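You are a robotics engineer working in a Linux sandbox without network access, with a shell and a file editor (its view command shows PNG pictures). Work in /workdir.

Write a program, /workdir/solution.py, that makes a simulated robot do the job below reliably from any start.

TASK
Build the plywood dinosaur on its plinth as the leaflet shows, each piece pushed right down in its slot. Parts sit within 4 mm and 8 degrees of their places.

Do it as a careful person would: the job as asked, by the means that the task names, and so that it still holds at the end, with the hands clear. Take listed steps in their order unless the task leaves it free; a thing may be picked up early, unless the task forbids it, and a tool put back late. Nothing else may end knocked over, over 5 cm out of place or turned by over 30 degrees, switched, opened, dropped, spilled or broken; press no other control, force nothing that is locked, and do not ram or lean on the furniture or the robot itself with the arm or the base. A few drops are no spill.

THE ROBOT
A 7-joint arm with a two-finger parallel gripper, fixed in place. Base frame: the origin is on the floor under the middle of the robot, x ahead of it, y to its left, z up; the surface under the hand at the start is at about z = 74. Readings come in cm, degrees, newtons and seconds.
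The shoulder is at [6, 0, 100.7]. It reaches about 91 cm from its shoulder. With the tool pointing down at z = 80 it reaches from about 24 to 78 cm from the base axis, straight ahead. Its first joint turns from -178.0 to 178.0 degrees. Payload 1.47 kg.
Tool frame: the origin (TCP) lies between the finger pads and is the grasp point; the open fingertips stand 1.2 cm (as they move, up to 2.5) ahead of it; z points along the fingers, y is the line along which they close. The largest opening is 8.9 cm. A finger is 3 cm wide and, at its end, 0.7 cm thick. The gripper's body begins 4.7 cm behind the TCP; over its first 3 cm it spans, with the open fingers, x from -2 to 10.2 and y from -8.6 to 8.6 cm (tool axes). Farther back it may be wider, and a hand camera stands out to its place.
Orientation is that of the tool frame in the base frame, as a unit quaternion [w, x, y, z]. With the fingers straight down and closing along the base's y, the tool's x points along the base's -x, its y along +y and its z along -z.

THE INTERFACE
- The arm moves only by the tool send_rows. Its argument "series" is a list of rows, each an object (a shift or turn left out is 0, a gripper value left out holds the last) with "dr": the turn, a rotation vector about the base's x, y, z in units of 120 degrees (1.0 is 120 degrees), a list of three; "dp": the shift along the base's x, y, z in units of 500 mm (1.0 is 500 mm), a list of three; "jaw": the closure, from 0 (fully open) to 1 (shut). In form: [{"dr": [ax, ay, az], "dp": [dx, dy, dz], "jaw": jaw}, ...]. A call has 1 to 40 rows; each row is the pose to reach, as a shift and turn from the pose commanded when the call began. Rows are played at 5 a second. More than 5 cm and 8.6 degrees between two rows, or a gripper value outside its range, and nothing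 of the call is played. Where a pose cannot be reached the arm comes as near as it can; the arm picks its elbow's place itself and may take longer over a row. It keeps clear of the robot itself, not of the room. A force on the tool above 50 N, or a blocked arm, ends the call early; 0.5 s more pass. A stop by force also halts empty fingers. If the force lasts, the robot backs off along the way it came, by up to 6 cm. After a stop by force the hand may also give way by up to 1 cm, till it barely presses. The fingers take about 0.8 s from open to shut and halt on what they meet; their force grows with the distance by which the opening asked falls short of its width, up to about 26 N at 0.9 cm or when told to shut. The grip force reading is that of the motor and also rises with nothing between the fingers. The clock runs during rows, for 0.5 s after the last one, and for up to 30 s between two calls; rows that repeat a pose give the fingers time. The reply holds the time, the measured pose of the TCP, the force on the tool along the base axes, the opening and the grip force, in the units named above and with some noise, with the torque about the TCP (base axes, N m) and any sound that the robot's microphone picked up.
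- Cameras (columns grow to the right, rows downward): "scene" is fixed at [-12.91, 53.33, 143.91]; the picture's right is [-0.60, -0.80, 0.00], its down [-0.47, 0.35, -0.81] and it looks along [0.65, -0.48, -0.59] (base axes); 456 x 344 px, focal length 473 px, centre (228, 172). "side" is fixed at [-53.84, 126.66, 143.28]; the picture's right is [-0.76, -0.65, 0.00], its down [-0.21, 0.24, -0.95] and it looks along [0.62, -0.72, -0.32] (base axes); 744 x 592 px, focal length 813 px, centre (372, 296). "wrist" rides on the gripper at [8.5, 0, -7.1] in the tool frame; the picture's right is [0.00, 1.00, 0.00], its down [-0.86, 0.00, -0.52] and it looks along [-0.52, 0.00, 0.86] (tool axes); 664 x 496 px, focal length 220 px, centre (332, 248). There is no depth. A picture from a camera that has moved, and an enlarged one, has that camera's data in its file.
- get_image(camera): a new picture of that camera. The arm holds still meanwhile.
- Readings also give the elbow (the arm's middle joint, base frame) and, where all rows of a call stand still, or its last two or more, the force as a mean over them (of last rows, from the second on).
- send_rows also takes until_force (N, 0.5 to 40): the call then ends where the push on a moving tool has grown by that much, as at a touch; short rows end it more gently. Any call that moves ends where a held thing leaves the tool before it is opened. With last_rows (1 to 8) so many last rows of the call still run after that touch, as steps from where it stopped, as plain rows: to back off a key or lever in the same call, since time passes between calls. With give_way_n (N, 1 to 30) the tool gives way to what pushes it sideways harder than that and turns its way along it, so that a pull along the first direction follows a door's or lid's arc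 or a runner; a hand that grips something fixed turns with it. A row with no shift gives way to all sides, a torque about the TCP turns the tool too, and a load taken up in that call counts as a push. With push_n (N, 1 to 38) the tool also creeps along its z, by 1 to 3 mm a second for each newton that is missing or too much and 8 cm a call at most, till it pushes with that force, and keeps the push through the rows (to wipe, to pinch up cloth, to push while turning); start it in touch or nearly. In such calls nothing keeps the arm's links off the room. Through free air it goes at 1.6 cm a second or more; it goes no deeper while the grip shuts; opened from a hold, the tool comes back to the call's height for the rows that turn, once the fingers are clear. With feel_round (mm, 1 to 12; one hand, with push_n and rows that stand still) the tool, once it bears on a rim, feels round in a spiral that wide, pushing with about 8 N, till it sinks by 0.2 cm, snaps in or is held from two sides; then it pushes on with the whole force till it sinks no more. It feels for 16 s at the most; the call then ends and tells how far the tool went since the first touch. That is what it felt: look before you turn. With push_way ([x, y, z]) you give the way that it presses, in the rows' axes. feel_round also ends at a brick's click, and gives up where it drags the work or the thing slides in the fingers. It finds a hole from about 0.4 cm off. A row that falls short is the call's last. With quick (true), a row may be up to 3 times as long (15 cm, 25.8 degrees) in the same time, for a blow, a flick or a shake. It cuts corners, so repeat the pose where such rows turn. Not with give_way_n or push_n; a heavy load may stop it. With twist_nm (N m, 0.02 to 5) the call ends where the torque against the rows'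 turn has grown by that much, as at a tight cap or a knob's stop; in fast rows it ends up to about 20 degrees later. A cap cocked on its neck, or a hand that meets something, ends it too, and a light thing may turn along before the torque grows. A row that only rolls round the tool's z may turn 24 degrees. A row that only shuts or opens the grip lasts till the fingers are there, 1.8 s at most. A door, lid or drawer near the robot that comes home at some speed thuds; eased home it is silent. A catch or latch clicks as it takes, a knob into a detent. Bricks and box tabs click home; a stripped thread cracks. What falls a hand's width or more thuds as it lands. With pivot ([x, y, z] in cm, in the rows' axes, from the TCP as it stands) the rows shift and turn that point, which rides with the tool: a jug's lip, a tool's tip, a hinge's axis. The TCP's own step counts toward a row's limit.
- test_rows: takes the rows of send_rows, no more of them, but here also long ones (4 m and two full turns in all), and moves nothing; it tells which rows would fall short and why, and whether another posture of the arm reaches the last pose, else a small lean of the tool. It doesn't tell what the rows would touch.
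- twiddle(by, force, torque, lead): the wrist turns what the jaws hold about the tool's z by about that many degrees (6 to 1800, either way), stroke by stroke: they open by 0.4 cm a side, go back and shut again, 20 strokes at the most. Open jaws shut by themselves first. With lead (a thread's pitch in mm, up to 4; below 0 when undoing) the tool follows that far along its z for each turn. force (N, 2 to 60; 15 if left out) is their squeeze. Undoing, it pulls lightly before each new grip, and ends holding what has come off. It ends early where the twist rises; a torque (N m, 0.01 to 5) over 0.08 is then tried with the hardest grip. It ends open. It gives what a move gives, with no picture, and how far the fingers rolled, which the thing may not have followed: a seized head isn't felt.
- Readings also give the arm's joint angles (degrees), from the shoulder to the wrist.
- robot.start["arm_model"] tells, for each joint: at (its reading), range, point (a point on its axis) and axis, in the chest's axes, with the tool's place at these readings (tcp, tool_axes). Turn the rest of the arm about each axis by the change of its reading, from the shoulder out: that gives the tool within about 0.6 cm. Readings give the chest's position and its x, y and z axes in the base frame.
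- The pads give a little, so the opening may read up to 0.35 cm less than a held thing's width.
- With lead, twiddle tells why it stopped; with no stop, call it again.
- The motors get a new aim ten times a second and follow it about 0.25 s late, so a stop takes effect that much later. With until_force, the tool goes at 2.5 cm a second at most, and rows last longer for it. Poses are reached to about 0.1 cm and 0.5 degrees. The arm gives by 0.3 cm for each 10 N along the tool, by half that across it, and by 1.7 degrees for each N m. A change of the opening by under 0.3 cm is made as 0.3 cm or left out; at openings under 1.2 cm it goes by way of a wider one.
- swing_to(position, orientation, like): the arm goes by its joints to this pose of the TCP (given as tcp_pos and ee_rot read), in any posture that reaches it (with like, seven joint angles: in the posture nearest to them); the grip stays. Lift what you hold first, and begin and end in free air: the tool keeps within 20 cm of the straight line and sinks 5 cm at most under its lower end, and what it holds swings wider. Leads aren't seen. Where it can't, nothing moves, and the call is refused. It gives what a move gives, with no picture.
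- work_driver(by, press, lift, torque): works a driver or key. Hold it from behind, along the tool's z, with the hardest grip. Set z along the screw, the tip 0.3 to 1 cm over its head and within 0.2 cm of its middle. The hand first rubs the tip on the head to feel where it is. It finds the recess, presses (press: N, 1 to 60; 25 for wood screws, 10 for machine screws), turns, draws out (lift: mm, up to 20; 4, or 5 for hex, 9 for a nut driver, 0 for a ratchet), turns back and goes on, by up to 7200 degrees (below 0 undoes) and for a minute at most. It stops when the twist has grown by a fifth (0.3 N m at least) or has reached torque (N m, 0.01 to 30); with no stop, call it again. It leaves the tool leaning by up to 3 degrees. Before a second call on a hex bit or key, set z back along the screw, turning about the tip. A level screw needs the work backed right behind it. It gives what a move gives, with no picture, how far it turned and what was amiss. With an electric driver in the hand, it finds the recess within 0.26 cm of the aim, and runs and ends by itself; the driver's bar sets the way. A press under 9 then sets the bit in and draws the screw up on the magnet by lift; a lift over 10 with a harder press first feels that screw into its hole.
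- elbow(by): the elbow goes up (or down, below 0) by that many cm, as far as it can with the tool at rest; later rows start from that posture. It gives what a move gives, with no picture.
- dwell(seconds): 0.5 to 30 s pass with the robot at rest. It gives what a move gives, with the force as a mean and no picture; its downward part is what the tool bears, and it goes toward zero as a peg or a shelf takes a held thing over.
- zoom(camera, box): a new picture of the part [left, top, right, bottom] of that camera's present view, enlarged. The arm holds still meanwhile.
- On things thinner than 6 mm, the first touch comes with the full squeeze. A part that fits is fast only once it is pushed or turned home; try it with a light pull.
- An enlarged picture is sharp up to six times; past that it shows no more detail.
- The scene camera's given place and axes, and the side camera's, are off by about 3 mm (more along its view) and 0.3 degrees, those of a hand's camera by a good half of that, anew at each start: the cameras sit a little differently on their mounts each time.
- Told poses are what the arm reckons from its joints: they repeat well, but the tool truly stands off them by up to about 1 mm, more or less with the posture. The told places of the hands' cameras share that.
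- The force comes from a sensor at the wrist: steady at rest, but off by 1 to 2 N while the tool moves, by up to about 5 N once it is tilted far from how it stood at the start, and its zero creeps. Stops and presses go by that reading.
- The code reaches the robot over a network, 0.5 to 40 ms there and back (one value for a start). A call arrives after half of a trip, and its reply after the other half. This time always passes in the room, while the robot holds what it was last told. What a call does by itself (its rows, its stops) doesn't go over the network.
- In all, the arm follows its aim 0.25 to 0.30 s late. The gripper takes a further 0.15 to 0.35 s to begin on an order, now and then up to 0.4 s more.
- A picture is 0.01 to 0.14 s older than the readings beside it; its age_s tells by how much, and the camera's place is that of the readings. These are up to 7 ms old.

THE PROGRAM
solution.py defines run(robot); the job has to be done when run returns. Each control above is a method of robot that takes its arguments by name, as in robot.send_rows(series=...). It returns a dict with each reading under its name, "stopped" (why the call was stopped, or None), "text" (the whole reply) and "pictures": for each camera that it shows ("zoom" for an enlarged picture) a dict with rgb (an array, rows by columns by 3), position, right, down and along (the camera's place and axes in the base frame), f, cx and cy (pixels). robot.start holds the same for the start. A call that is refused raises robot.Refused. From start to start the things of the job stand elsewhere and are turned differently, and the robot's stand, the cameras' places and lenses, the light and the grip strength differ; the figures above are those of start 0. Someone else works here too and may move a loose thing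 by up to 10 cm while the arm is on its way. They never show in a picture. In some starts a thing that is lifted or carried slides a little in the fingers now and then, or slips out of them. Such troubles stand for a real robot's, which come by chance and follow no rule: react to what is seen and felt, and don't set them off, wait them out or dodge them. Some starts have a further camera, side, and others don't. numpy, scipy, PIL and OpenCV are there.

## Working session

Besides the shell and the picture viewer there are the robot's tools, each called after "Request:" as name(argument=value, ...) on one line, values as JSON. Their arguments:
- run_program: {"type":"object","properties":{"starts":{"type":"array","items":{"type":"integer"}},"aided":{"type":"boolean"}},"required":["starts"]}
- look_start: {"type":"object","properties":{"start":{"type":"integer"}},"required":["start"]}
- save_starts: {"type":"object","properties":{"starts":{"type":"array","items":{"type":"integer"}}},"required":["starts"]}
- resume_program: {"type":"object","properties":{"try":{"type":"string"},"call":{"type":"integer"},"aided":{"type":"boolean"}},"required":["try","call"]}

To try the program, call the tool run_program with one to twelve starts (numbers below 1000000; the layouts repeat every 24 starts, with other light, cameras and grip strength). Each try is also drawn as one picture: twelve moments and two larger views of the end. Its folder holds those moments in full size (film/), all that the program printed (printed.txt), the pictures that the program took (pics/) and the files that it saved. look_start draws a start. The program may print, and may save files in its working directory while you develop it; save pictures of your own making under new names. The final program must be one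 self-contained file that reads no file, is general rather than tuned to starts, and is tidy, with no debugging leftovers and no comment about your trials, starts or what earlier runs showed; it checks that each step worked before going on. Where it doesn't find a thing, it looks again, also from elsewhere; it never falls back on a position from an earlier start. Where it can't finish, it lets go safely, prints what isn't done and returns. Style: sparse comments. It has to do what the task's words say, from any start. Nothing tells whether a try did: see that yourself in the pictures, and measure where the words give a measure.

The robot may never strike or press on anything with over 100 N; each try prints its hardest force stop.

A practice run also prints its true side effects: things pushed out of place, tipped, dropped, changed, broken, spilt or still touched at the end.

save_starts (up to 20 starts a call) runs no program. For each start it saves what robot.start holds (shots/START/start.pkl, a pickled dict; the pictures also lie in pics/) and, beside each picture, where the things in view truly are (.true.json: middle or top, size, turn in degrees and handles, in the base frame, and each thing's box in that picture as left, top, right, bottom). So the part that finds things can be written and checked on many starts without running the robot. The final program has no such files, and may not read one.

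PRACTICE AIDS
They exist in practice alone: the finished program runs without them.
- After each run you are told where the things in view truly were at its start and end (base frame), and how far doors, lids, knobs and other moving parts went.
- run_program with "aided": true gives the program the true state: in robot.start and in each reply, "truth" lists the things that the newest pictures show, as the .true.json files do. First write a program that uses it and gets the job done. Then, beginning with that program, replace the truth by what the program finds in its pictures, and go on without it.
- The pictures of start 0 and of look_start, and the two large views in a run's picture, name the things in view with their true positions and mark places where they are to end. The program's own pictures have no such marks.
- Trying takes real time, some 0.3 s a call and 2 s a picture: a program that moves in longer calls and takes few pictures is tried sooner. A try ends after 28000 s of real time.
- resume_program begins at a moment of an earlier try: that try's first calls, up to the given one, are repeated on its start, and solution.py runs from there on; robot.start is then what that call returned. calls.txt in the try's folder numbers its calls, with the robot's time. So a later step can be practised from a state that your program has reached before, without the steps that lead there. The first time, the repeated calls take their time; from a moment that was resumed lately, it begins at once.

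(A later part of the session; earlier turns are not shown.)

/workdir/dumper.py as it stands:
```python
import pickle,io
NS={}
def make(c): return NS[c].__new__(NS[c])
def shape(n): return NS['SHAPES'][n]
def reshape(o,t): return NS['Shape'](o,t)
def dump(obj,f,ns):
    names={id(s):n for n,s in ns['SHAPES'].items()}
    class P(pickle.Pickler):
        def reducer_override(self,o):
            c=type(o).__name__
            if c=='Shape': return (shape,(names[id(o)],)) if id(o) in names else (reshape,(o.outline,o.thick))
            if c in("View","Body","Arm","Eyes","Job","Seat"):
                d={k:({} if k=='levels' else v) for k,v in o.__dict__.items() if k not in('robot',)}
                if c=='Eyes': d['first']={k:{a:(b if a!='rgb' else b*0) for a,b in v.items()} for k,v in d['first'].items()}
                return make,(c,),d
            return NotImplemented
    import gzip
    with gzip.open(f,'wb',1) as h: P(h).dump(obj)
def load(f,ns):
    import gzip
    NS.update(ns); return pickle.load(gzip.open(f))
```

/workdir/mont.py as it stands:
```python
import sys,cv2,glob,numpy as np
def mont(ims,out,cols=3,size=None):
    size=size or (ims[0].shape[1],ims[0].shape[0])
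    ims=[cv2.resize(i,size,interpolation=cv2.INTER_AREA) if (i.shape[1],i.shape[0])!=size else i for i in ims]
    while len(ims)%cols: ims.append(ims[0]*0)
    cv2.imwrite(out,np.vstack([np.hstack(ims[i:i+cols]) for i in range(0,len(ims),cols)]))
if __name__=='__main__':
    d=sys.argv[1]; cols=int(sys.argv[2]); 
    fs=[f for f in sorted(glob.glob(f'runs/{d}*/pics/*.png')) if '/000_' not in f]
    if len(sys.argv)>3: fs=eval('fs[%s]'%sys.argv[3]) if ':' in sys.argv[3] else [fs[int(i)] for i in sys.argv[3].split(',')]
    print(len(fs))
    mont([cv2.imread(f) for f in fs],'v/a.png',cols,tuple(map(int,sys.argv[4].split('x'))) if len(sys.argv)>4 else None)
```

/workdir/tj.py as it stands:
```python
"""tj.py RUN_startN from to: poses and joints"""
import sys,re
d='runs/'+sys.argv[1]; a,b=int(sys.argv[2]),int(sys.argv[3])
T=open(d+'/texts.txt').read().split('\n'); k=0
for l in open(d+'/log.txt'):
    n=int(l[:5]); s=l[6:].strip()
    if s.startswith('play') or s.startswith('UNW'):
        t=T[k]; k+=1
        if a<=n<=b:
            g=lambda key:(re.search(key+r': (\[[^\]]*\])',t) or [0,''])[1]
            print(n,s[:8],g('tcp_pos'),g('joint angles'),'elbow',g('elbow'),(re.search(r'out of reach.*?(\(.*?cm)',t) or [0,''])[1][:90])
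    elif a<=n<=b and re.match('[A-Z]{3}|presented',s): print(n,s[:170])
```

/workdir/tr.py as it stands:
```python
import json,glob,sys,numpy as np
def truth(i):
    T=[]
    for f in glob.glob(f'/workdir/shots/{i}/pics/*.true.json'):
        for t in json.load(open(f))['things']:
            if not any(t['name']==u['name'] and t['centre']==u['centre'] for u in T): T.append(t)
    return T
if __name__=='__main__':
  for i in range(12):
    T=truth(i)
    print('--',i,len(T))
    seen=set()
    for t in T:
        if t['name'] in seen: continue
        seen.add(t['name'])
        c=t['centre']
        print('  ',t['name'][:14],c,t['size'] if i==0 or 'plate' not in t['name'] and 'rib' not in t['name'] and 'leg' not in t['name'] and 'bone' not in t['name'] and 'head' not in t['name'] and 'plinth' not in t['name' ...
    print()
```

```bash
cd /workdir && cat src/f_arm.py src/g_eyes.py src/h_grasp.py
```

```text
# ---------------------------------------------------------------- the arm

DOWN = pose(turn=(180, 0, 0))
ARM_LENGTH, WRIST_BACK, WRIST_ASIDE = 64.9, 24.7, 7.6
SWEEP_RADIUS = 60


class Trouble(Exception):
    pass


class Blocked(Trouble):
    pass


class Misfit(Trouble):
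    pass


class Slip(Exception):
    pass


def hand_pose(place, yaw, lean=(0, 0, 0)):
    """Fingers down and the camera's side toward yaw, then leant by a turn about level axes."""
    return at(*place, yaw) @ pose(turn=lean) @ DOWN


def closure(width):
    return float(np.clip(1 - width / 8.9, 0, 1))


class Arm:
    def __init__(self, robot):
        self.robot = robot
        start = robot.start
        self.model = {key: np.array(value) for key, value in start['arm_model'].items()}
        self.chest = np.array(start['chest position'])
        self.shoulder = self.chest + self.model['point'][0]
        self.hand = Body('hand')
        self.note(start)
        self.aim = self.pose.copy()

    @property
    def pose(self):
        return self.hand.local

    def note(self, reply):
        w, x, y, z = reply['ee_rot']
        self.hand.local = pose(reply['tcp_pos'], Rotation.from_quat([x, y, z, w]).as_rotvec(degrees=True))
        self.width, self.joints, self.elbow = reply['gripper_width'], reply['joint angles'], reply['elbow']
        self.force, self.stopped, self.text = np.array(reply['wrist_force']), reply['stopped'], reply['text']
        if 'left the tool' in (self.stopped or ''):
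            self.settle()
            raise Slip('a piece slipped from the fingers')

    def screens(self):
        joints = [self.shoulder - 30 * UP, self.shoulder, np.array(self.elbow),
                  apply(self.pose, [0, 0, -WRIST_BACK])]
        links = []
        for a, b, r in zip(joints, joints[1:], (11, 8, 7)):
            d = b - a
            T = at(*a, heading(d)) @ pose(turn=(0, -np.degrees(np.arcsin(unit(d)[2])), 0))
            far = np.linalg.norm(d) + r - 2
            links.append((Shape([(-6, -r), (far, -r), (far, r), (-6, r)], 2 * r), T))
        return hand_screens(self.pose, self.width) + links

    def slack(self, T):
        """How much more the arm could stretch with the tool at T."""
        v = T[..., :3, 3] - WRIST_BACK * T[..., :3, 2] - self.shoulder
        axial = np.sum(v * T[..., :3, 2], -1)
        across = np.sqrt(np.maximum(np.sum(v * v, -1) - axial ** 2, 0))
        return ARM_LENGTH - np.hypot(axial, across - WRIST_ASIDE)

    def strain(self, poses, rise):
        """A cost for each pose, infinite where the arm can't take it or can't rise from it."""
        out = unit((poses[:, :3, 3] - self.shoulder) * [1, 1, 0])
        y, z = poses[:, :3, 1], poses[:, :3, 2]
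        roll = np.abs(np.degrees(np.arctan2(np.sum(y * out, 1), np.cross(y, out)[:, 2])))
        tilt = np.degrees(np.arccos(np.clip(-z[:, 2], -1, 1)))
        slack = np.minimum(self.slack(poses), self.slack(at(z=rise) @ poses))
        wrist = np.linalg.norm((poses[:, :3, 3] - WRIST_BACK * z - self.shoulder)[:, :2], axis=1)
        possible = (roll + tilt / 2 < 160) & (slack > 0.7) & (wrist > 19)
        cramp = 28 + 20 * np.maximum(np.sum(z * out, 1), 0) - wrist
        cost = (roll / 600 + 0.25 * np.maximum(2.5 - slack, 0) + 0.15 * np.maximum(cramp, 0)
                + 0.004 * tilt * np.maximum(roll + tilt - 150, 0))
        return np.where(possible, cost, np.inf)

    def polar(self, T):
        """Radius, bearing and height from the shoulder, the hand's roll from outward, and its lean."""
        axis = np.cross(-UP, T[:3, 2])
        lean = unit(axis) * np.degrees(np.arctan2(np.linalg.norm(axis), -T[2, 2]))
        yaw = heading((pose(turn=-lean) @ T)[:3, 0])
        v = T[:3, 3] - self.shoulder
        return np.r_[np.hypot(*v[:2]), heading(v), T[2, 3], wrap(yaw - heading(v)), apply(at(yaw=-yaw), lean)]

    def from_polar(self, p):
        place = apply(at(*self.shoulder[:2], 0, p[1]), [p[0], 0, p[2]])
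        return hand_pose(place, p[1] + p[3], p[4:])

    def play(self, poses, width=None, **options):
        """Runs through poses; tells whether it came to the last one."""
        for i in range(0, len(poses), 40):
            part = poses[i:i + 40]
            rows = [{'dp': ((T - self.aim)[:3, 3] / 50).tolist(),
                     'dr': (turn_of(T @ inv(self.aim)) / 120).tolist()} for T in part]
            if width is not None:
                rows[0]['jaw'] = closure(width)
            self.note(self.robot.send_rows(series=rows, **options))
            debug('play', len(rows), options, width, 'off', (self.pose - part[-1])[:3, 3], 'F', self.force, 'w', self.width, self.stopped, text=self.text)
            if self.stopped or 'out of reach' in self.text:
                self.settle()
                return False
            self.aim = part[-1].copy()
        return True

    def settle(self):
        """Reckons the next rows from where the hand is read to be, which takes out its standing error."""
        self.aim = self.pose.copy()

    @staticmethod
    def between(A, B, step=4.0):
        shift, turn = (B - A)[:3, 3], turn_of(B @ inv(A))
        n = int(max(1, np.ceil(np.linalg.norm(shift) / step), np.ceil(np.linalg.norm(turn) / 8)))
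        out = [pose(A[:3, 3] + shift * k / n, turn * k / n) for k in range(1, n + 1)]
        for T in out:
            T[:3, :3] = T[:3, :3] @ A[:3, :3]
        return out

    def line(self, goal, step=4.0, rest=0, width=None, **options):
        return self.play(self.between(self.aim, goal, step) + [goal] * rest, width, **options)

    def grip(self, width):
        self.play([self.aim], width)

    def strayed(self):
        return max(abs(self.joints[2]), abs(wrap(self.joints[0] - self.polar(self.pose)[1]))) > 70

    def flipped(self):
        return self.joints[5] < 20 or abs(self.joints[4]) > 100

    def tool_at(self, joints):
        model = self.model
        T = np.r_[np.c_[model['tool_axes'].T, model['tcp']], [[0, 0, 0, 1]]]
        for angle, point, axis in list(zip(joints - model['at'], model['point'], model['axis']))[::-1]:
            T = about(point, angle * axis) @ T
        return moved(T, self.chest)

    def unwind(self, height):
        """Rises and takes the plain posture by short swings, on a way that keeps the hand high and near."""
        self.play(self.route(self.aim, height + 5))
        start, (_, bearing, level, roll) = np.array(self.joints), self.polar(self.pose)[:4]
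        plain = np.array([bearing, -15, 0, 105, 0, 90, -np.clip(roll, -120, 120)])
        rng, best = np.random.default_rng(0), (np.inf, (start + plain) / 2)

        def way(via, step):
            return np.vstack([np.linspace(a, b, int(np.abs(b - a).max() / step) + 2)[1:]
                              for a, b in ((start, via), (via, plain))])

        for spread in np.r_[0, np.geomspace(50, 5, 150)]:
            via = np.clip(best[1] + rng.normal(0, spread, 7), *(self.model['range'] + [15, -15]).T)
            hand = np.array([apply(self.tool_at(q), [[0, 0, 0], [0, 0, -WRIST_BACK]]) for q in way(via, 20)])
            sink = max(min(level, height + 5) - hand[..., 2].min(), 0)
            roam = np.linalg.norm((hand - self.from_polar([40, bearing, 0, 0, 0, 0, 0])[:3, 3])[..., :2], axis=-1).max()
            cost = 4 * sink + max(roam, 15) + (np.linalg.norm(via - start) + np.linalg.norm(via - plain)) / 30
            best = min(best, (cost, via), key=lambda b: b[0])
        for joints in way(best[1], 40):
            T = self.tool_at(joints)
            x, y, z, w = Rotation.from_matrix(T[:3, :3]).as_quat()
            with contextlib.suppress(self.robot.Refused):
                self.note(self.robot.swing_to(position=T[:3, 3].tolist(), orientation=[w, x, y, z], like=joints.tolist()))
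                debug('UNWOUND', np.round(joints), np.round(self.joints), self.pose[:3, 3], text=self.text)
        self.settle()

    def route(self, goal, height, radius=None):
        """Poses that lead up to height and round the shoulder to above the goal."""
        a, b = self.polar(self.aim), self.polar(goal)
        a[3] = wrap(a[3] + self.joints[6]) - self.joints[6]
        b[1] = a[1] + wrap(b[1] - a[1])
        corners = [p.copy() for p in (a, a, a, b, b)]
        for p in corners[1:]:
            p[2] = max(p[2], height)
        for p in corners[2:4]:
            p[0] = radius or min(p[0], max(SWEEP_RADIUS, min(a[0], b[0])))
        path = [self.aim]
        for p, q in zip(corners, corners[1:]):
            d = np.abs(q - p)
            far = np.linalg.norm([d[0], np.radians(d[1]) * max(p[0], q[0]), d[2]])
            turn = np.linalg.norm([q[1] + q[3] - p[1] - p[3], *d[4:]])
            n = int(np.ceil(max(far / 3.8, turn / 7.8) - 1e-3))
            for k in range(1, n + 1):
                s = p + (q - p) * k / n
                while self.slack(self.from_polar(s)) < 0.5:
                    s[0] -= 0.3
                path += self.between(path[-1], self.from_polar(s), 4.8)
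        return path[1:] + path[-1:]

    def travel(self, goal, height, width=None, radius=None, touch=4.0):
        """Over everything and gently down to goal; tells whether it came down freely."""
        if self.strayed():
            self.play(self.route(self.aim, height))
        if self.strayed() and not self.flipped():
            self.note(self.robot.elbow(by=40))
            debug('ELBOW', self.joints)
            self.settle()
        for again in (False, True):
            if again or (width is not None and (self.strayed() or self.flipped())):
                self.unwind(height)
            above = self.play(self.route(goal, height, radius), width)
            self.settle()
            if above and ((self.aim - goal)[2, 3] < 0.2 or self.line(goal, 1.0, rest=1, until_force=touch)):
                return True
            if self.stopped:
                break
        if not above:
            raise Trouble('the arm was held up on its way (%s)' % (self.stopped or 'out of reach'))
        return False


class Eyes:
    def __init__(self, robot, arm):
        self.robot, self.arm = robot, arm
        self.first = robot.start['pictures']
        self.mounts = {name: Body(name) for name in self.first}
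        self.fixed = [name for name in self.first if name != 'wrist']
        self.wrist = inv(arm.pose) @ View(self.first['wrist'], None).told

    def view(self, camera, picture):
        view = View(picture, self.mounts[camera], self.arm.screens())
        if camera == 'wrist':
            self.wrist = inv(self.arm.pose) @ view.told
        return view

    def picture(self, camera):
        return self.view(camera, self.robot.get_image(camera=camera)['pictures'][camera])

    def expected(self, camera):
        view = View(self.first[camera], self.mounts[camera], self.arm.screens())
        if camera == 'wrist':
            view.told = self.arm.pose @ self.wrist
        return view

    def zoom(self, camera, points):
        view = self.expected(camera)
        pixels = np.clip(view.project(points)[0], 0, view.size)
        low, high = pixels.min(0), pixels.max(0)
        size = view.size * np.clip(np.max((high - low) / view.size), 1 / 6, 1)
        corner = np.clip((low + high - size) / 2, 0, view.size - size)
        box = [int(round(v)) for v in (*corner, *(corner + size))]
        return self.view(camera, self.robot.zoom(camera=camera, box=box)['pictures']['zoom'])

    def worth(self, camera, body, others):
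        """How much of a body a fixed camera shows, how large, and how squarely."""
        view = self.expected(camera)
        points = apply(body.world, body.shape.edge_points(0.5)[:, :3])
        seen = view.inside(view.project(points)[0]) & view.clear(points, [o for o in others if o is not body])
        square = abs(unit(view.world[:3, 3] - body.middle) @ body.world[:3, 1])
        return seen.mean() * view.scale(body.middle) * (0.3 + min(square, 0.7))

    def close_up(self, points, body, others):
        """Enlarged pictures from the hand and from the fixed camera that shows the body best, if any shows it."""
        worth, best = max((self.worth(camera, body, others), camera) for camera in self.fixed)
        return [self.zoom(camera, points) for camera in ['wrist'] + [best] * int(worth > 0.25)]


# ---------------------------------------------------------------- choosing a grasp

TIP = 2.5


class Relief:
    """The heights of some bodies round a place, as seen from above."""
    CELL, SIZE = 0.25, 560

    def __init__(self, bodies, centre, floor):
        self.corner = centre[:2] - self.CELL * self.SIZE / 2
        self.fine = np.full((self.SIZE, self.SIZE), floor, np.float32)
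        for body in bodies:
            p, T = body.shape.face_points(0.17), body.world
            p = apply(T, p[p[:, 3:] @ T[2, :3] > 0.05, :3])
            np.maximum.at(self.fine, self.cells(p), p[:, 2].astype(np.float32))
        self.near, self.coarse = [cv2.dilate(self.fine, np.ones((n, n), np.uint8)) for n in (5, 7)]

    def cells(self, points):
        return tuple(np.clip((points[..., i] - self.corner[i]) / self.CELL, 0, self.SIZE - 1).astype(int)
                     for i in (0, 1))

    def room(self, height):
        """For each cell, the distance to the nearest one that is higher than this."""
        return self.CELL * cv2.distanceTransform(np.uint8(self.fine < height), cv2.DIST_L2, 5)

    def free(self, points, heights):
        return points[..., 2] > heights[self.cells(points)]

    def under(self, poses, points, heights):
        """For each pose, whether all the points that it carries stand above the heights."""
        p = np.float32(points) @ np.float32(poses[:, :3, :3].transpose(0, 2, 1)) + np.float32(poses[:, None, :3, 3])
        return np.all(self.free(p, heights), 1)

    def clears(self, poses, points, lowest):
        """For each pose, whether the points, none taken as lower than lowest, keep well off the heights."""
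        p = points @ poses[:, :3, :3].transpose(0, 2, 1) + poses[:, None, :3, 3]
        return np.all(np.maximum(p[..., 2], lowest) > self.near[self.cells(p)], 1)

    def admits(self, poses, width, tip=TIP, hollow=False):
        """At which of these poses the hand can come straight down; hollow leaves out what is between the fingers."""
        fingers, palm = hand_points(round(width, 1), round(tip / 0.05) * 0.05, hollow)
        free = self.under(poses, fingers, self.fine)
        free[free] = self.under(poses[free], palm, self.coarse)
        return free


class Cave(Relief):
    """A relief in which the room between the bases and what overhangs them is free, too."""

    def __init__(self, bodies, bases, centre, floor):
        super().__init__(bodies, centre, floor)
        self.ground = Relief(bases, centre, floor).near
        roof = np.full_like(self.fine, np.inf)
        for body in set(bodies) - set(bases):
            p = apply(body.world, body.shape.face_points(0.17)[:, :3])
            np.minimum.at(roof, self.cells(p), p[:, 2].astype(np.float32))
        self.roof = cv2.erode(roof, np.ones((7, 7), np.uint8)) - 0.2

    def free(self, points, heights):
        cells, z = self.cells(points), points[..., 2]
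        return (z > heights[cells]) | ((z > self.ground[cells]) & (z < self.roof[cells]))


def skin(boxes, step):
    """Points on the leading ends and the sides of boxes: x from, x to, half of y, z from, z to."""
    def spaced(a, b):
        return np.linspace(a, b, int(np.ceil((b - a) / step)) + 1)
    points = []
    for x0, x1, y, z0, z1 in boxes:
        points += itertools.product(spaced(x0, x1), spaced(-y, y), [z1])
        points += itertools.product([x0, x1], spaced(-y, y), spaced(z0, z1)[:-1:2])
        points += itertools.product(spaced(x0, x1)[1:-1], [-y, y], spaced(z0, z1)[:-1:2])
    return np.array(points, np.float32)


@functools.lru_cache(None)
def hand_points(width, tip, hollow):
    w = width / 2
    fingers = skin([(-1.75, 1.75, w + 0.85, tip - 2.8, tip + 0.25), (-0.9, 0.9, w + 1.5, tip - 1, tip - 0.6)], 0.4)
    palm = skin([(-1.3, 1.3, w + 1.8, -4, tip - 3.2), (-0.6, 0.6, 5.3 + 0.8 * w, -8, -3.2), (-2.7, 2.9, 5.2, -8, -4.2),
                 (-3.8, 3.8, 5.3, -18, -8), (-5.7, -3.8, 3, -12, -7.7), (3, 10.7, 1.5, -12, -6.1),
                 (-6.5, 6.5, 6.5, -30, -18)], 1.5)
    return fingers[np.abs(fingers[:, 1]) >= hollow * (w - 0.2)], palm


def grasps(shape, push_x):
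    """Hand poses in a piece's own frame and their costs; upright, deep and over push_x is cheap."""
    if 'grasps' not in shape.cache:
        face = shape.face_points(0.2)
        face = face[face[:, 4] > 0.5, :3]
        top = face[np.abs(face[:, 0] - push_x) < 1.6, 2].max()
        found = []
        for tilt, side, x, z in itertools.product(range(-72, 73, 9), (0, 180), push_x + np.arange(-3.5, 3.6, 0.5),
                                                  top - np.arange(0.4, 3.9, 0.2)):
            G = pose((x, 0, z), (0, tilt, 0)) @ at(yaw=side) @ DOWN @ at(z=-TIP)
            p = apply(inv(G), face)
            held = (np.abs(p[:, 0]) < 1.6) & (p[:, 2] < TIP)
            area = 0.04 * held.sum()
            if area > 1.8 and p[held, 2].min() > TIP - 3.3 and p[:, 2].min() > -4 and G[2, 0] > -0.5:
                lever = abs(face[held, 0].mean() - push_x)
                found.append((abs(tilt) / 12 + 0.7 * lever + 12 / area, G))
        found.sort(key=lambda g: g[0])
        shape.cache['grasps'] = tuple(np.array(part) for part in zip(*found))
    return shape.cache['grasps']


def strips(shape):
    """Finger-wide strips over a piece, all ways round. Each gives a frame with z along the strip, and in
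    that frame the piece's face points, their centre, and the points and normals of the rim within the strip."""
    face = shape.face_points(0.2)
    face = face[face[:, 4] > 0.5, :3] * [1, 0, 1]
    rim = shape.edge_points(0.09)
    rim = rim[rim[:, 10] > 0.5]
    for tilt, aside in itertools.product(range(-180, 180, 10), np.arange(-9, 9.1, 0.5)):
        S = pose(face.mean(0), (0, tilt, 0)) @ DOWN @ at(aside)
        p, r = apply(inv(S), face), apply(inv(S), rim[:, :3])
        inside = np.abs(r[:, 0]) < 1.6
        if np.any(np.abs(p[:, 0]) < 0.6):
            yield S, p, r[inside], rim[inside, 6:9] @ S[:3, :3]


class Pinch:
    """A grasp by the faces, from any side. The pad meets the rim at near, the piece ends at far (along the tool)."""

    def __init__(self, G, near, centre, far, cost, contact):
        self.G, self.near, self.centre, self.far, self.cost, self.contact = G, near, centre, far, cost, contact

    def cost_at(self, seat):
        tilt = np.degrees(np.arccos(np.clip(-self.G[2, 2], -1, 1)))
        return tilt / 12 + 0.7 * abs(self.contact[0] - seat.push_x) if tilt < 62 else np.inf


def pinches(shape):
    if 'pinches' not in shape.cache:
        found = []
        for (S, p, rim, _), deep in itertools.product(strips(shape), (1.35, 2.3)):
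            end = rim[:, 2].min() + deep
            held = p[(np.abs(p[:, 0]) < 1.6) & (p[:, 2] < end)]
            area, centre = 0.04 * len(held), p.mean(0)
            if area > 1.0 and p[:, 2].min() > end - TIP - 4:
                cost = 4 / area + 0.5 * abs(centre[0]) + 0.5 * abs(held[:, 0].mean())
                found += [Pinch(S @ at(z=end - TIP, yaw=side), TIP - deep, centre[2] - end + TIP,
                                p[:, 2].max() - end + TIP, cost, apply(S, held.mean(0))) for side in (0, 180)]
        shape.cache['pinches'] = found
    return shape.cache['pinches']


def rim_holds(points, rim, normals, half):
    """Where fingers that reach half to either side can close on the rim within a strip: cost and both ends."""
    inside = np.abs(rim[:, 0]) < half
    rim, normals = rim[inside], normals[inside]
    z = np.sort(np.r_[points[np.abs(points[:, 0]) < half + 0.3, 2], rim[:, 2]])
    cuts = np.flatnonzero(np.diff(z) > 2.2)
    for low, high in itertools.product(z[np.r_[0, cuts + 1]], z[np.r_[cuts, -1]]) if len(rim) else []:
        within = (rim[:, 2] >= low) & (rim[:, 2] <= high)
        if not 1 < high - low < 8.15 or not within.any():
            continue
        ends = rim[within, 2].min(), rim[within, 2].max()
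        touch = [within & (np.abs(rim[:, 2] - e) < 0.06) for e in ends]
        a, b = [rim[t, 0] for t in touch]
        skew = np.arctan2(max(0, a.min() - b.max(), b.min() - a.max()), ends[1] - ends[0])
        slant = max(np.arcsin(np.abs(normals[t, 0]).min()) * (np.abs(rim[t, 0]).max() > min(half - 0.1, 2 * half - 1))
                    for t in touch)
        lever = np.linalg.norm(points.mean(0) - [(a.mean() + b.mean()) / 2, 0, sum(ends) / 2])
        if max(skew, slant) < np.radians(25) and ends[1] - ends[0] > 1:
            yield (np.degrees(skew + slant) / 8 + lever / 2 + 1 / (0.4 + max(np.ptp(a), np.ptp(b)))
                   + max(high - low - 7, 0)), ends


def clasps(shape):
    """Grasps by the rim: cost, width, and the hand's pose from over the face at +y and from over the other.
    A hand that leans holds the rim with a corner of each fingertip."""
    if 'clasps' not in shape.cache:
        found = []
        for (S, points, rim, normals), lean in itertools.product(strips(shape), (0, 22, 42)):
            a = np.radians(lean)
            half = min(1.6, shape.thick / np.sin(2 * a + 1e-6))
            for (cost, ends), side in itertools.product(rim_holds(points, rim, normals, half), (1, -1)[:1 + (lean > 0)]):
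                width = ends[1] - ends[0]
                hand = (pose((side * (shape.thick * np.tan(a) - half), 0, shape.thick / 2), (0, side * lean, 0))
                        @ at(1.6 * side, 0, -finger_tip(width)))
                found.append((cost + lean / 15, width,
                              [S @ pose((0, 0, sum(ends) / 2), (turn, 0, 0)) @ hand for turn in (-90, 90)]))
        shape.cache['clasps'] = found
    return shape.cache['clasps']
```

```bash
cd /workdir && python3 sd.py 045 | cut -c1-170 | head -150; cat t30.py; cat dev.py | head -60
```

```text
== 045_start168
  yellow plate: SLIP@198 FOUND(0.89 z1.7 s90 #44) SCOOP0@214 OK
  yellow plate: SLIP@246 FOUND(0.79 z0.4 s0 #52) DRAG@264 down-0.1 dragged8.0 FOUND(0.00 z2.0 s83 #53) FOUND(0.71 z0.4 s0 #55) DRAG@299 down-0.1 dragged8.0 FOUND(0.00 z1.
  orange plate: SLIP@895 FOUND(0.77 z2.1 s0 #111) CLASP(5.6)@911 down0.1 SCOOP35@933 OK
  orange plate: SLIP@982 FOUND(0.84 z4.3 s74 #126) SCOOP0@998 OK
  tail spikes: SLIP@1065 FOUND(0.79 z3.3 s90 #142) SCOOP0@1081 OK
  tail spikes: SLIP@1114 FOUND(0.82 z0.3 s0 #150) CLASP(5.4)@1130 down-0.7 SCOOP35@1152 OK
== 045_start169
  yellow plate: SLIP@235 FOUND(0.67 z0.4 s0 #50) CLASP(4.5)@253 down0.0 SCOOP35@275 OK
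  yellow plate: SLIP@307 FOUND(0.68 z1.6 s90 #61) SCOOP0@323 TIP@333 down0.0 FOUND(0.71 z2.1 s0 #63) CLASP(4.5)@349 down0.0 SCOOP35@371 OK
  orange plate: SLIP@421 FOUND(0.76 z4.9 s90 #78) SCOOP25@437 OK
  orange plate: SLIP@487 FOUND(0.00 z0.3 s0 #90) FOUND(0.00 z0.5 s0 #92) FOUND(0.00 z0.5 s0 #94) FOUND(0.00 z4.6 s76 #96) FOUND(0.00 z2.7 s46 #98) FOUND(0.00 z0.4 s0 #100
  tail spikes: SLIP@667 FOUND(0.66 z2.0 s90 #117) SCOOP0@683 TIP@693 down0.3 FOUND(0.60 z2.2 s0 #119) CLASP(5.4)@716 down-0.1 SCOOP35@738 OK
== 045_start170
  wide leg: SLIP@45 FOUND(0.86 z4.8 s90 #9) PRESS@61 OK
  large rib: SLIP@185 FOUND(0.80 z1.9 s18 #35) CLASP(4.5)@201 down0.1 SCOOP35@223 OK
  yellow plate: SLIP@291 FOUND(0.14 z11.4 s87 #54) FOUND(0.16 z11.5 s87 #56) FOUND(0.17 z12.6 s89 #58) FOUND(0.15 z12.0 s84 #60) FOUND(0.00 z10.2 s76 #62) FOUND(0.00 z12.
  yellow plate: SLIP@440 FOUND(0.19 z11.5 s88 #74) FOUND(0.17 z11.9 s87 #76) FOUND(0.14 z12.0 s85 #78) FOUND(0.00 z11.2 s89 #80) FOUND(0.13 z12.3 s87 #82) FOUND(0.14 z11.
  orange plate: SLIP@579 FOUND(0.73 z1.1 s30 #93) DRAG@595 down-0.5 dragged8.0 FOUND(0.65 z1.2 s27 #94) DRAG@613 down-0.4 dragged8.0 FOUND(0.95 z0.2 s0 #95) DRAG@634 down
  orange plate: SLIP@751 FOUND(0.97 z0.2 s0 #109) CLASP(4.1)@767 down0.1 SCOOP35@789 OK
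  orange plate: SLIP@849 FOUND(0.89 z17.3 s88 #124) PRESS@865 OK
== 045_start171
  yellow plate: SLIP@222 FOUND(0.73 z0.3 s0 #48) CLASP(3.4)@238 FOUND(0.68 z0.3 s0 #50) CLASP(3.1)@258 spot(0.1,0,0.48 #51) FOUND(0.75 z0.3 s0 #52) CLASP(3.6)@278 hold(0.
  yellow plate: SLIP@343 FOUND(0.66 z2.1 s0 #64) CLASP(3.4)@359 down0.0 SCOOP35@381 OK
  orange plate: SLIP@437 FOUND(0.00 z0.4 s0 #81) FOUND(0.00 z4.7 s65 #83) FOUND(0.00 z0.6 s0 #85) FOUND(0.64 z3.9 s90 #87) OK
  orange plate: FOUND(0.78 z3.8 s90 #98) FOUND(0.79 z3.8 s90 #99)
  orange plate: FOUND(0.79 z3.8 s90 #105) FOUND(0.77 z3.8 s90 #106)
  orange plate: FOUND(0.77 z3.9 s90 #112) FOUND(0.71 z3.9 s90 #113) GAVEUP the fallen orange plate cannot be reached where it lies
  tail spikes: SLIP@664 FOUND(0.54 z1.2 s31 #121) DRAG@680 down-0.8 dragged8.0 FOUND(0.64 z1.1 s27 #122) DRAG@701 down-0.3 dragged8.0 FOUND(0.64 z1.0 s27 #123) DRAG@722 d
== 045_start177
  yellow plate: SLIP@190 FOUND(0.83 z0.3 s0 #42) CLASP(3.6)@206 spot(0.0,0,0.40 #43) hold(0.4,16 #44) down0.2 SCOOP35@232 OK
  yellow plate: SLIP@266 FOUND(0.68 z0.3 s0 #54) DRAG@282 down-0.2 dragged2.0 FOUND(0.77 z0.3 s0 #55) DRAG@300 down-0.2 dragged2.0 FOUND(0.71 z0.4 s0 #56) DRAG@318 down-0
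  orange plate: SLIP@434 FOUND(0.84 z1.2 s27 #75) CLASP(2.5)@450 FOUND(0.63 z1.2 s24 #77) DRAG@471 down0.1 dragged8.0 FOUND(0.64 z1.0 s23 #78) DRAG@490 down-0.1 dragged8.
  orange plate: SLIP@622 FOUND(0.75 z2.8 s89 #96) SCOOP0@638 OK
  tail spikes: SLIP@708 FOUND(0.79 z3.8 s90 #112) SCOOP0@724 OK
  tail spikes: SLIP@762 FOUND(0.80 z0.3 s0 #120) CLASP(7.4)@778 FOUND(0.83 z0.3 s0 #122) DRAG@795 down-0.1 dragged4.0 FOUND(0.83 z0.4 s0 #123) DRAG@813 down-0.1 dragged4.
== 045_start194
  wide leg: SLIP@20 FOUND(0.76 z4.8 s90 #5) PRESS@36 OK
  narrow leg: SLIP@64 FOUND(0.75 z4.9 s90 #10) PRESS@80 OK
  fern: SLIP@108 FOUND(0.87 z2.1 s0 #15) CLASP(6.6)@124 down-0.0 SCOOP45@146 OK
  backbone: SLIP@190 FOUND(0.69 z10.3 s90 #26) PRESS@206 OK
  head: SLIP@234 FOUND(0.82 z2.6 s77 #31) DRAG@250 dragged8.0 FOUND(0.73 z2.6 s77 #32) DRAG@264 down-0.2 dragged7.9 FOUND(0.72 z2.6 s76 #33) DRAG@282 down0.3 dragged8.0 F
"""share and support of the close hunts"""
from dev import *
import re,os
for d in sorted(glob.glob('runs/03[78]*')):
    for l in open(d+'/log.txt'):
        if 'FOUND' not in l: continue
        n=int(re.findall(r'\[(\d+)\]\s*$',l)[0]); v=[float(x) for x in re.findall(r'-?\d+\.\d*',l)]
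        try: job,views,piece,near=dumper.load(d+'/d%03d.pk'%n,globals())
        except Exception as e: continue
        if v[0]>.75: continue
        for b in job.bodies: b.shape=SHAPES[b.name]
        sh=SHAPES[piece.name]; size=np.linalg.norm(sh.high-sh.low)
        h=Hunt(views,sh,job.bodies,near,job.floor); share,T=h.best(size/4+4)
        print(os.path.basename(d),n,piece.name,'%.2f %.2f sup %.2f'%(v[0],share,h.support((T@at(*sh.middle))[None])[0]),'d%.1f'%np.linalg.norm(apply(T,sh.middle)-v[1:4]),flush=True)
import glob,pickle,sys
exec(''.join(open(f).read() for f in sorted(glob.glob('/workdir/src/*.py'))))
from mont import mont
np.set_printoptions(precision=2,suppress=True,linewidth=200)
def overlay(v,bodies,others=None,gain=None,k=1,screens=False):
    g=gain or 170/np.quantile(v.rgb,.9)
    im=cv2.resize(np.clip(v.rgb[:,:,::-1]*g,0,255).astype('u1'),None,fx=k,fy=k,interpolation=cv2.INTER_CUBIC)
    e=Edges(v,bodies,others or bodies,3)
    if len(e.points):
        pl,st=e.peaks(); ok=((np.abs(pl)<1.3)&(st>0)).any(1)
        for p,o in zip(e.pixels,ok): cv2.circle(im,tuple(np.round(((p+.5)*k-.5)*8).astype(int)),6,(0,255,0) if o else (255,0,255),-1,cv2.LINE_AA,3)
    if screens:
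        for s,T in v.screens:
            for r in s.edges:
                p,d=v.project(apply(T,[r[:3],r[3:6]]))
                if d.min()>.5: cv2.line(im,*[tuple((q*k).astype(int)) for q in p],(255,255,0),1)
    return im
def tool(p):
    T=np.eye(4);T[:3,:3]=p['R'];T[:3,3]=p['tcp'];return T
def racked(name,T):
    r=Body(name,SHAPES[name],None,T)
    return [r]+[Body(k,SHAPES[k],r,at(x,y,z)) for k,x,y,z in STOCK.get(name,[])]
from tr import truth
def true_groups(T):
    g={}
    by=lambda n:[t for t in T if t['name'].startswith(n)]
    t=by('dinosaur')[0]; g['plinth']=at(*t['centre'][:2],74,t['yaw'])
    t=by('head')[0]; g['head']=at(*t['centre'][:2],74,t['yaw'])@at(1.45)
    t=by('backbone')[0]; g['backbone rack']=at(*t['centre'][:2],74,t['yaw'])@at(-5.6)
    t=by('large'); g['rib rack']=at(*np.mean([u['centre'][:2] for u in t],0),74,t[0]['yaw'])
    t=by('orange'); g['plate rack']=at(*np.mean([u['centre'][:2] for u in t],0),74,t[0]['yaw'])@at(0,2.75)
    return g
def start_views(i):
    s=pickle.load(open(f'/workdir/shots/{i}/start.pkl','rb')); q=s['ee_rot']
    T=np.eye(4); T[:3,:3]=Rotation.from_quat(q[1:]+q[:1]).as_matrix(); T[:3,3]=s['tcp_pos']
    return {k:View(p,Body(k),hand_screens(T,s['gripper_width'])) for k,p in s['pictures'].items()}

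import dumper
def load(run,n): return dumper.load(glob.glob('/workdir/runs/%s*/d%03d.pk'%(run,n))[0],globals())
def debug(*a,**k): pass
```

```bash
cd /workdir && python3 tj.py 045_start168 548 566; grep -n "^5[456][0-9] " runs/045_start168/*/log.txt runs/045_start168/log.txt 2>/dev/null | cut -c1-260 | head -50; ls runs/045_start168 | head -20
```

```text
548 play 8 { [37.57, -12.73, 102.94] [-15.5, -27.3, -5.3, 132.4, -2.5, 74.6, -77.6] elbow [-2.61, 1.89, 129.1] 
552 play 14  [36.68, -17.65, 102.98] [-34.3, -24.5, 3.6, 130.3, 1.7, 74.0, -1.5] elbow [0.1, 4.41, 129.51] 
554 play 13  [32.79, -20.84, 102.91] [-53.3, -27.9, 12.4, 132.4, 6.2, 75.2, 73.8] elbow [1.4, 7.99, 129.01] 
555 FOUND 0.71 [ 42.54 -19.79  74.41] [-0.  0. -1.] [075]
555 CLASP yellow plate 3.3896357530113392 [-0.05 -2.56  2.63] [ 0.98 -0.    0.17] [  41.21  -28.72   76.81 -146.56   -0.     22.      0.  ]
556 play 9 { [41.32, -19.89, 97.53] [-57.8, -25.9, 20.8, 144.1, 32.3, 48.1, 118.1] elbow [3.1, 8.1, 129.2] 
557 play 19  [41.19, -19.91, 80.16] [-50.0, 1.0, 22.0, 152.3, 54.5, 13.8, 95.7] elbow [11.01, -2.89, 129.89] 
560 play 2 { [41.32, -19.86, 79.15] [-49.7, 3.5, 22.6, 151.6, 59.2, 11.7, 90.7] elbow [11.82, -3.81, 129.61] 
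561 play 4 { [41.98, -19.92, 77.58] [-49.3, 8.0, 23.2, 149.5, 62.5, 9.1, 87.8] elbow [13.4, -5.41, 128.98] 
562 play 13  [42.33, -19.78, 76.74] [-49.3, 10.5, 24.1, 148.4, 65.3, 7.5, 85.3] elbow [14.21, -6.2, 128.59] 
563 play 2 { [42.26, -19.86, 76.94] [-49.3, 9.9, 23.7, 148.6, 64.2, 8.2, 85.6] elbow [13.99, -6.01, 128.69] 
564 play 1 { [42.34, -20.05, 77.48] [-49.0, 8.8, 22.9, 148.8, 62.2, 9.1, 87.6] elbow [13.59, -5.71, 128.9] 
565 play 1 { [42.31, -19.99, 77.53] [-49.1, 8.6, 23.1, 148.9, 62.5, 9.0, 87.4] elbow [13.6, -5.61, 128.9] 
566 play 4 { [41.31, -19.89, 79.21] [-49.0, 3.4, 21.6, 151.6, 58.5, 12.1, 91.3] elbow [11.77, -3.7, 129.7] 
calls.txt
d003.pk
d004.pk
d005.pk
d007.pk
d009.pk
d010.pk
d012.pk
d013.pk
d014.pk
d016.pk
d017.pk
d018.pk
d020.pk
d021.pk
d022.pk
d024.pk
d026.pk
d027.pk
d029.pk
```

```bash
cd /workdir && grep -a "^5[56][0-9]" runs/045_start168/log.txt | cut -c1-330 | head -30; grep -a -i "hardest" -r runs/045_start168/*.txt | head
```

```text
runs/045_start168/texts.txt:clock: 1075.1 | tcp_pos: [42.34, -20.05, 77.48] | ee_rot: [0.191, -0.042, 0.981, 0.009] | wrist_force: [-1.0, 0.0, -0.3] | mean force: [-1.93, -0.13, 4.3] | moment: [-0.02, -0.16, -0.01] | gripper_width: 0.0 | finger_force: 15.5 | joint angles: [-49.0, 8.8, 22.9, 148.8, 62.2, 9.1, 87.6] | elbow: [13.59, -5.71, 128.9] | joints allow a turn about the tool's z of: [90.0, -360.0] | chest position: [0.01, -0.0, 100.72] | chest axes: [[1.0, 0.0, 0.0], [0.0, 1.0, 0.0], [0.0, 0.0, 1.0]] | stops so far: 1, the hardest at 50 N | stopped in row 1: the force on the tool passed its limit at 50 N (the readings are from after the stop); the commanded pose is now the measured one
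runs/045_start168/texts.txt:clock: 1076.6 | tcp_pos: [42.31, -19.99, 77.53] | ee_rot: [0.191, -0.043, 0.981, 0.009] | wrist_force: [-1.1, -0.1, -0.2] | mean force: [-0.98, -0.16, -0.17] | moment: [0.0, -0.16, 0.0] | gripper_width: 4.84 | finger_force: 0.2 | joint angles: [-49.1, 8.6, 23.1, 148.9, 62.5, 9.0, 87.4] | elbow: [13.6, -5.61, 128.9] | joints allow a turn about the tool's z of: [90.0, -360.0] | chest position: [0.01, -0.0, 100.72] | chest axes: [[1.0, 0.0, 0.0], [0.0, 1.0, 0.0], [0.0, 0.0, 1.0]] | stops so far: 1, the hardest at 50 N
runs/045_start168/texts.txt:clock: 1078.0 | tcp_pos: [41.31, -19.89, 79.21] | ee_rot: [0.191, -0.042, 0.981, 0.007] | wrist_force: [-1.1, -0.4, -0.3] | moment: [0.03, -0.17, 0.02] | gripper_width: 4.8 | finger_force: 0.1 | joint angles: [-49.0, 3.4, 21.6, 151.6, 58.5, 12.1, 91.3] | elbow: [11.77, -3.7, 129.7] | joints allow a turn about the tool's z of: [80.0, -360.0] | chest position: [0.01, -0.0, 100.72] | chest axes: [[1.0, 0.0, 0.0], [0.0, 1.0, 0.0], [0.0, 0.0, 1.0]] | stops so far: 1, the hardest at 50 N
runs/045_start168/texts.txt:clock: 1079.1 | tcp_pos: [41.32, -19.88, 83.17] | ee_rot: [0.191, -0.042, 0.981, 0.007] | wrist_force: [-0.9, -0.5, -0.3] | moment: [0.05, -0.15, 0.02] | gripper_width: 4.8 | finger_force: 0.0 | joint angles: [-49.6, -5.3, 20.1, 153.0, 46.9, 19.2, 102.9] | elbow: [8.81, -0.51, 130.29] | joints allow a turn about the tool's z of: [70.0, -280.0] | chest position: [0.01, -0.0, 100.72] | chest axes: [[1.0, 0.0, 0.0], [0.0, 1.0, 0.0], [0.0, 0.0, 1.0]] | stops so far: 1, the hardest at 50 N
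runs/045_start168/texts.txt:clock: 1081.2 | tcp_pos: [41.3, -19.83, 108.0] | ee_rot: [0.193, -0.041, 0.98, 0.006] | wrist_force: [-0.9, -0.5, -0.2] | moment: [0.05, -0.13, 0.04] | gripper_width: 4.84 | finger_force: 0.0 | joint angles: [-57.4, -29.6, 16.4, 130.4, 26.5, 64.4, 124.5] | elbow: [1.81, 9.29, 128.7] | joints allow a turn about the tool's z of: [80.0, -360.0] | chest position: [0.01, -0.0, 100.72] | chest axes: [[1.0, 0.0, 0.0], [0.0, 1.0, 0.0], [0.0, 0.0, 1.0]] | stops so far: 1, the hardest at 50 N
runs/045_start168/texts.txt:clock: 1082.4 | tcp_pos: [41.34, -18.45, 111.07] | ee_rot: [0.108, -0.175, 0.978, 0.012] | wrist_force: [-1.0, -0.2, -0.2] | moment: [0.02, -0.16, 0.0] | gripper_width: 4.84 | finger_force: 0.1 | joint angles: [-42.9, -22.3, 7.8, 117.6, 13.2, 77.1, 122.1] | elbow: [1.91, 4.81, 129.79] | chest position: [0.01, -0.0, 100.72] | chest axes: [[1.0, 0.0, 0.0], [0.0, 1.0, 0.0], [0.0, 0.0, 1.0]] | stops so far: 1, the hardest at 50 N
runs/045_start168/texts.txt:clock: 1083.4 | tcp_pos: [40.32, -19.3, 113.52] | ee_rot: [0.001, -0.265, 0.964, -0.001] | wrist_force: [-1.1, -0.3, -0.1] | moment: [0.05, -0.16, -0.01] | gripper_width: 4.84 | finger_force: 0.1 | joint angles: [-29.5, -15.1, 0.2, 105.0, 0.0, 89.9, 119.9] | elbow: [3.79, 1.3, 130.38] | chest position: [0.01, -0.0, 100.72] | chest axes: [[1.0, 0.0, 0.0], [0.0, 1.0, 0.0], [0.0, 0.0, 1.0]] | stops so far: 1, the hardest at 50 N
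runs/045_start168/texts.txt:clock: 1085.1 | tcp_pos: [34.7, -21.04, 102.94] | ee_rot: [-0.001, -0.527, 0.85, 0.002] | wrist_force: [-0.7, -0.3, -0.3] | moment: [0.04, -0.12, -0.01] | gripper_width: 2.64 | finger_force: 0.1 | joint angles: [-27.2, -23.9, -7.5, 129.6, -3.2, 74.3, 83.3] | elbow: [-0.61, 2.59, 129.59] | joints allow a turn about the tool's z of: [100.0, -330.0] | chest position: [0.01, -0.0, 100.72] | chest axes: [[1.0, 0.0, 0.0], [0.0, 1.0, 0.0], [0.0, 0.0, 1.0]] | stops so far: 1, the hardest at 50 N
runs/045_start168/texts.txt:clock: 1088.6 | tcp_pos: [42.7, -19.86, 102.91] | ee_rot: [-0.001, 0.969, -0.246, 0.0] | wrist_force: [-0.9, -0.2, -0.1] | moment: [0.03, -0.13, -0.01] | gripper_width: 2.64 | finger_force: 0.0 | joint angles: [-12.2, -12.3, -14.8, 119.3, -3.2, 72.6, 2.8] | elbow: [4.49, -1.0, 130.41] | joints allow a turn about the tool's z of: [170.0, -180.0] | chest position: [0.01, -0.0, 100.72] | chest axes: [[1.0, 0.0, 0.0], [0.0, 1.0, 0.0], [0.0, 0.0, 1.0]] | stops so far: 1, the hardest at 50 N
runs/045_start168/texts.txt:clock: 1091.9 | tcp_pos: [39.46, -12.42, 102.97] | ee_rot: [-0.001, 0.867, 0.498, 0.0] | wrist_force: [-0.8, -0.4, -0.3] | moment: [0.04, -0.1, 0.0] | gripper_width: 2.64 | finger_force: 0.1 | joint angles: [1.8, -25.1, -18.4, 129.5, -8.0, 74.7, -72.6] | elbow: [-1.89, -1.9, 129.29] | joints allow a turn about the tool's z of: [330.0, -170.0] | chest position: [0.01, -0.0, 100.72] | chest axes: [[1.0, 0.0, 0.0], [0.0, 1.0, 0.0], [0.0, 0.0, 1.0]] | stops so far: 1, the hardest at 50 N
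```

```bash
cd /workdir && grep -a -n "hunted\|FOUND" runs/045_start169/log.txt | cut -c1-200 | sed -n 7,26p; cat om.py
```

```text
569:  437   FOUND 0.76 [49.18 39.26 78.87] [ 0.82 -0.57 -0.  ] [078]
642:  495   hunted 0.00 [56.17 48.52 76.54] [-0.84 -0.4  -0.36] [089]
646:  503   FOUND 0.00 [57.84 48.22 74.32] [0.   0.01 1.  ] [090]
650:  511   hunted 0.00 [11.33 13.12 77.02] [-0.04 -0.93  0.38] [091]
654:  519   FOUND 0.00 [ 5.28  7.57 74.52] [-0. -0. -1.] [092]
658:  527   hunted 0.00 [71.27 23.92 74.72] [ 0.05 -0.03 -1.  ] [093]
664:  537   FOUND 0.00 [66.01 18.75 74.46] [-0.  0.  1.] [094]
668:  545   hunted 0.00 [-3.8   2.04 80.21] [ 0.35  0.45 -0.82] [095]
672:  553   FOUND 0.00 [-7.27 -8.28 78.58] [-0.58  0.78 -0.25] [096]
676:  561   hunted 0.00 [30.15 -1.02 78.03] [ 0.47  0.61 -0.64] [097]
680:  569   FOUND 0.00 [19.16 -7.09 76.67] [ 0.61  0.38 -0.7 ] [098]
686:  579   hunted 0.00 [29.3  67.63 74.4 ] [0. 0. 1.] [099]
690:  587   FOUND 0.00 [29.44 67.89 74.4 ] [0. 0. 1.] [100]
694:  595   hunted 0.00 [14.16 67.42 74.68] [-0.08 -0.04 -1.  ] [101]
698:  603   FOUND 0.00 [11.94 69.97 74.38] [-0.01 -0.01  1.  ] [102]
793:  675   hunted 0.64 [76.86 12.87 76.  ] [-0.9  -0.44 -0.01] [116]
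797:  683   FOUND 0.66 [76.86 12.83 76.04] [0.9  0.44 0.  ] [117]
830:  716   FOUND 0.60 [60.8  16.18 76.17] [ 0.02  0.01 -1.  ] [119]
"""om.py RUN cols start:n[:firstview[:count]] ..."""
import sys,cv2,numpy as np,glob
ims=[]
for a in sys.argv[3:]:
    s,n,f,c=(a.split(':')+['0','2'][len(a.split(':'))-2:])
    i=cv2.imread('/workdir/runs/%s_start%s/o%03d.jpg'%(sys.argv[1],s,int(n)))
    i=i[:,int(f)*525:(int(f)+int(c))*525]; i=np.pad(i,((0,0),(0,1050-i.shape[1]),(0,0))); cv2.putText(i,a,(5,20),0,.7,(0,0,255),2); ims.append(i)
c=int(sys.argv[2]); ims+=[ims[0]*0]*(-len(ims)%c)
im=np.vstack([np.hstack(ims[i:i+c]) for i in range(0,len(ims),c)]); k=min(1,1500/im.shape[1])
cv2.imwrite('/workdir/v/a.png',cv2.resize(im,None,fx=k,fy=k,interpolation=cv2.INTER_AREA))
```

```bash
cd /workdir && grep -n -A6 "def finger_tip" src/*.py; grep -a "^ *5[56][0-9] " runs/045_start168/log.txt | cut -c1-230 | head -24; python3 om.py 045 2 169:90:0 169:90:2 170:54:0 170:53:0
```

```text
src/c_kit.py:98:def finger_tip(width):
src/c_kit.py-99-    return np.sqrt(5.5 ** 2 - (width / 2 - 0.9) ** 2) - 3.0
src/c_kit.py-100-
src/c_kit.py-101-
src/c_kit.py-102-def hand_screens(T, width):
src/c_kit.py-103-    """Fingers and palm, a little oversize, as shapes that hide things from a camera."""
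src/c_kit.py-104-    w, tip = width / 2 + 0.02, finger_tip(width)
  552 play 14 {} 2.6 off [ 0.05 -0.02  0.03] F [-0.7 -0.3 -0.3] w 2.6 None 
  554 play 13 {} 2.6 off [-0.04  0.06 -0.04] F [-0.5 -0.5 -0.3] w 2.6 None 
  555   FOUND 0.71 [ 42.54 -19.79  74.41] [-0.  0. -1.] [075]
  555 rescue inf 11.751140988959866 
  555 CLASP yellow plate 3.3896357530113392 [-0.05 -2.56  2.63] [ 0.98 -0.    0.17] [  41.21  -28.72   76.81 -146.56   -0.     22.      0.  ] 
  556 play 9 {} 4.789635753011339 off [ 0.1  -0.01  0.01] F [-1.1 -0.3 -0.1] w 4.8 None 
  557 play 19 {'until_force': 4.0} None off [-0.03 -0.03  0.03] F [-0.9 -0.4 -0.3] w 4.8 None 
  559   either [0.96] 
  559   spot [-0.   -0.05 -0.13 -0.05 -0.01  0.07] [0.98 0.86 0.79 0.77 0.98 0.86 0.79 0.77] [076]
  560 play 2 {} None off [-0.03  0.03 -0.03] F [-0.6 -0.2  0. ] w 4.8 None 
  561 play 4 {'until_force': 3} None off [-0.02 -0.08  0.02] F [-1.  -0.2  0. ] w 4.8 None 
  562 play 13 {'until_force': 2} None off [-0.1   0.02  0.24] F [-1.   0.   0.3] w 4.8 stopped in row 11: the force on the tool changed by as much as was asked; the commanded pose now lies on the row's line, as far along as the to
  562   deep -0.014047664586106734 
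  563 play 2 {} None off [ 0.01 -0.04 -0.01] F [-0.7 -0.3 -0.4] w 4.8 None 
  564 play 1 {} 0 off [ 0.09 -0.23  0.53] F [-1.   0.  -0.3] w 0.0 stopped in row 1: the force on the tool passed its limit at 50 N (the readings are from after the stop); the commanded pose is now the measured one 
  565 play 1 {} 4.789635753011339 off [-0.03  0.06  0.05] F [-1.1 -0.1 -0.2] w 4.84 None 
  566 play 4 {'until_force': 4} None off [-0.04 -0.    0.03] F [-1.1 -0.4 -0.3] w 4.8 None 
  567 play 3 {} None off [-0.03  0.01 -0.01] F [-0.9 -0.5 -0.3] w 4.8 None 
  568 play 8 {} None off [-0.05  0.06  0.05] F [-0.9 -0.5 -0.2] w 4.84 None 
  569 UNWOUND [-43. -22.   8. 118.  13.  77. 122.] [-43. -22.   8. 118.  13.  77. 122.] [ 41.34 -18.45 111.07] 
```

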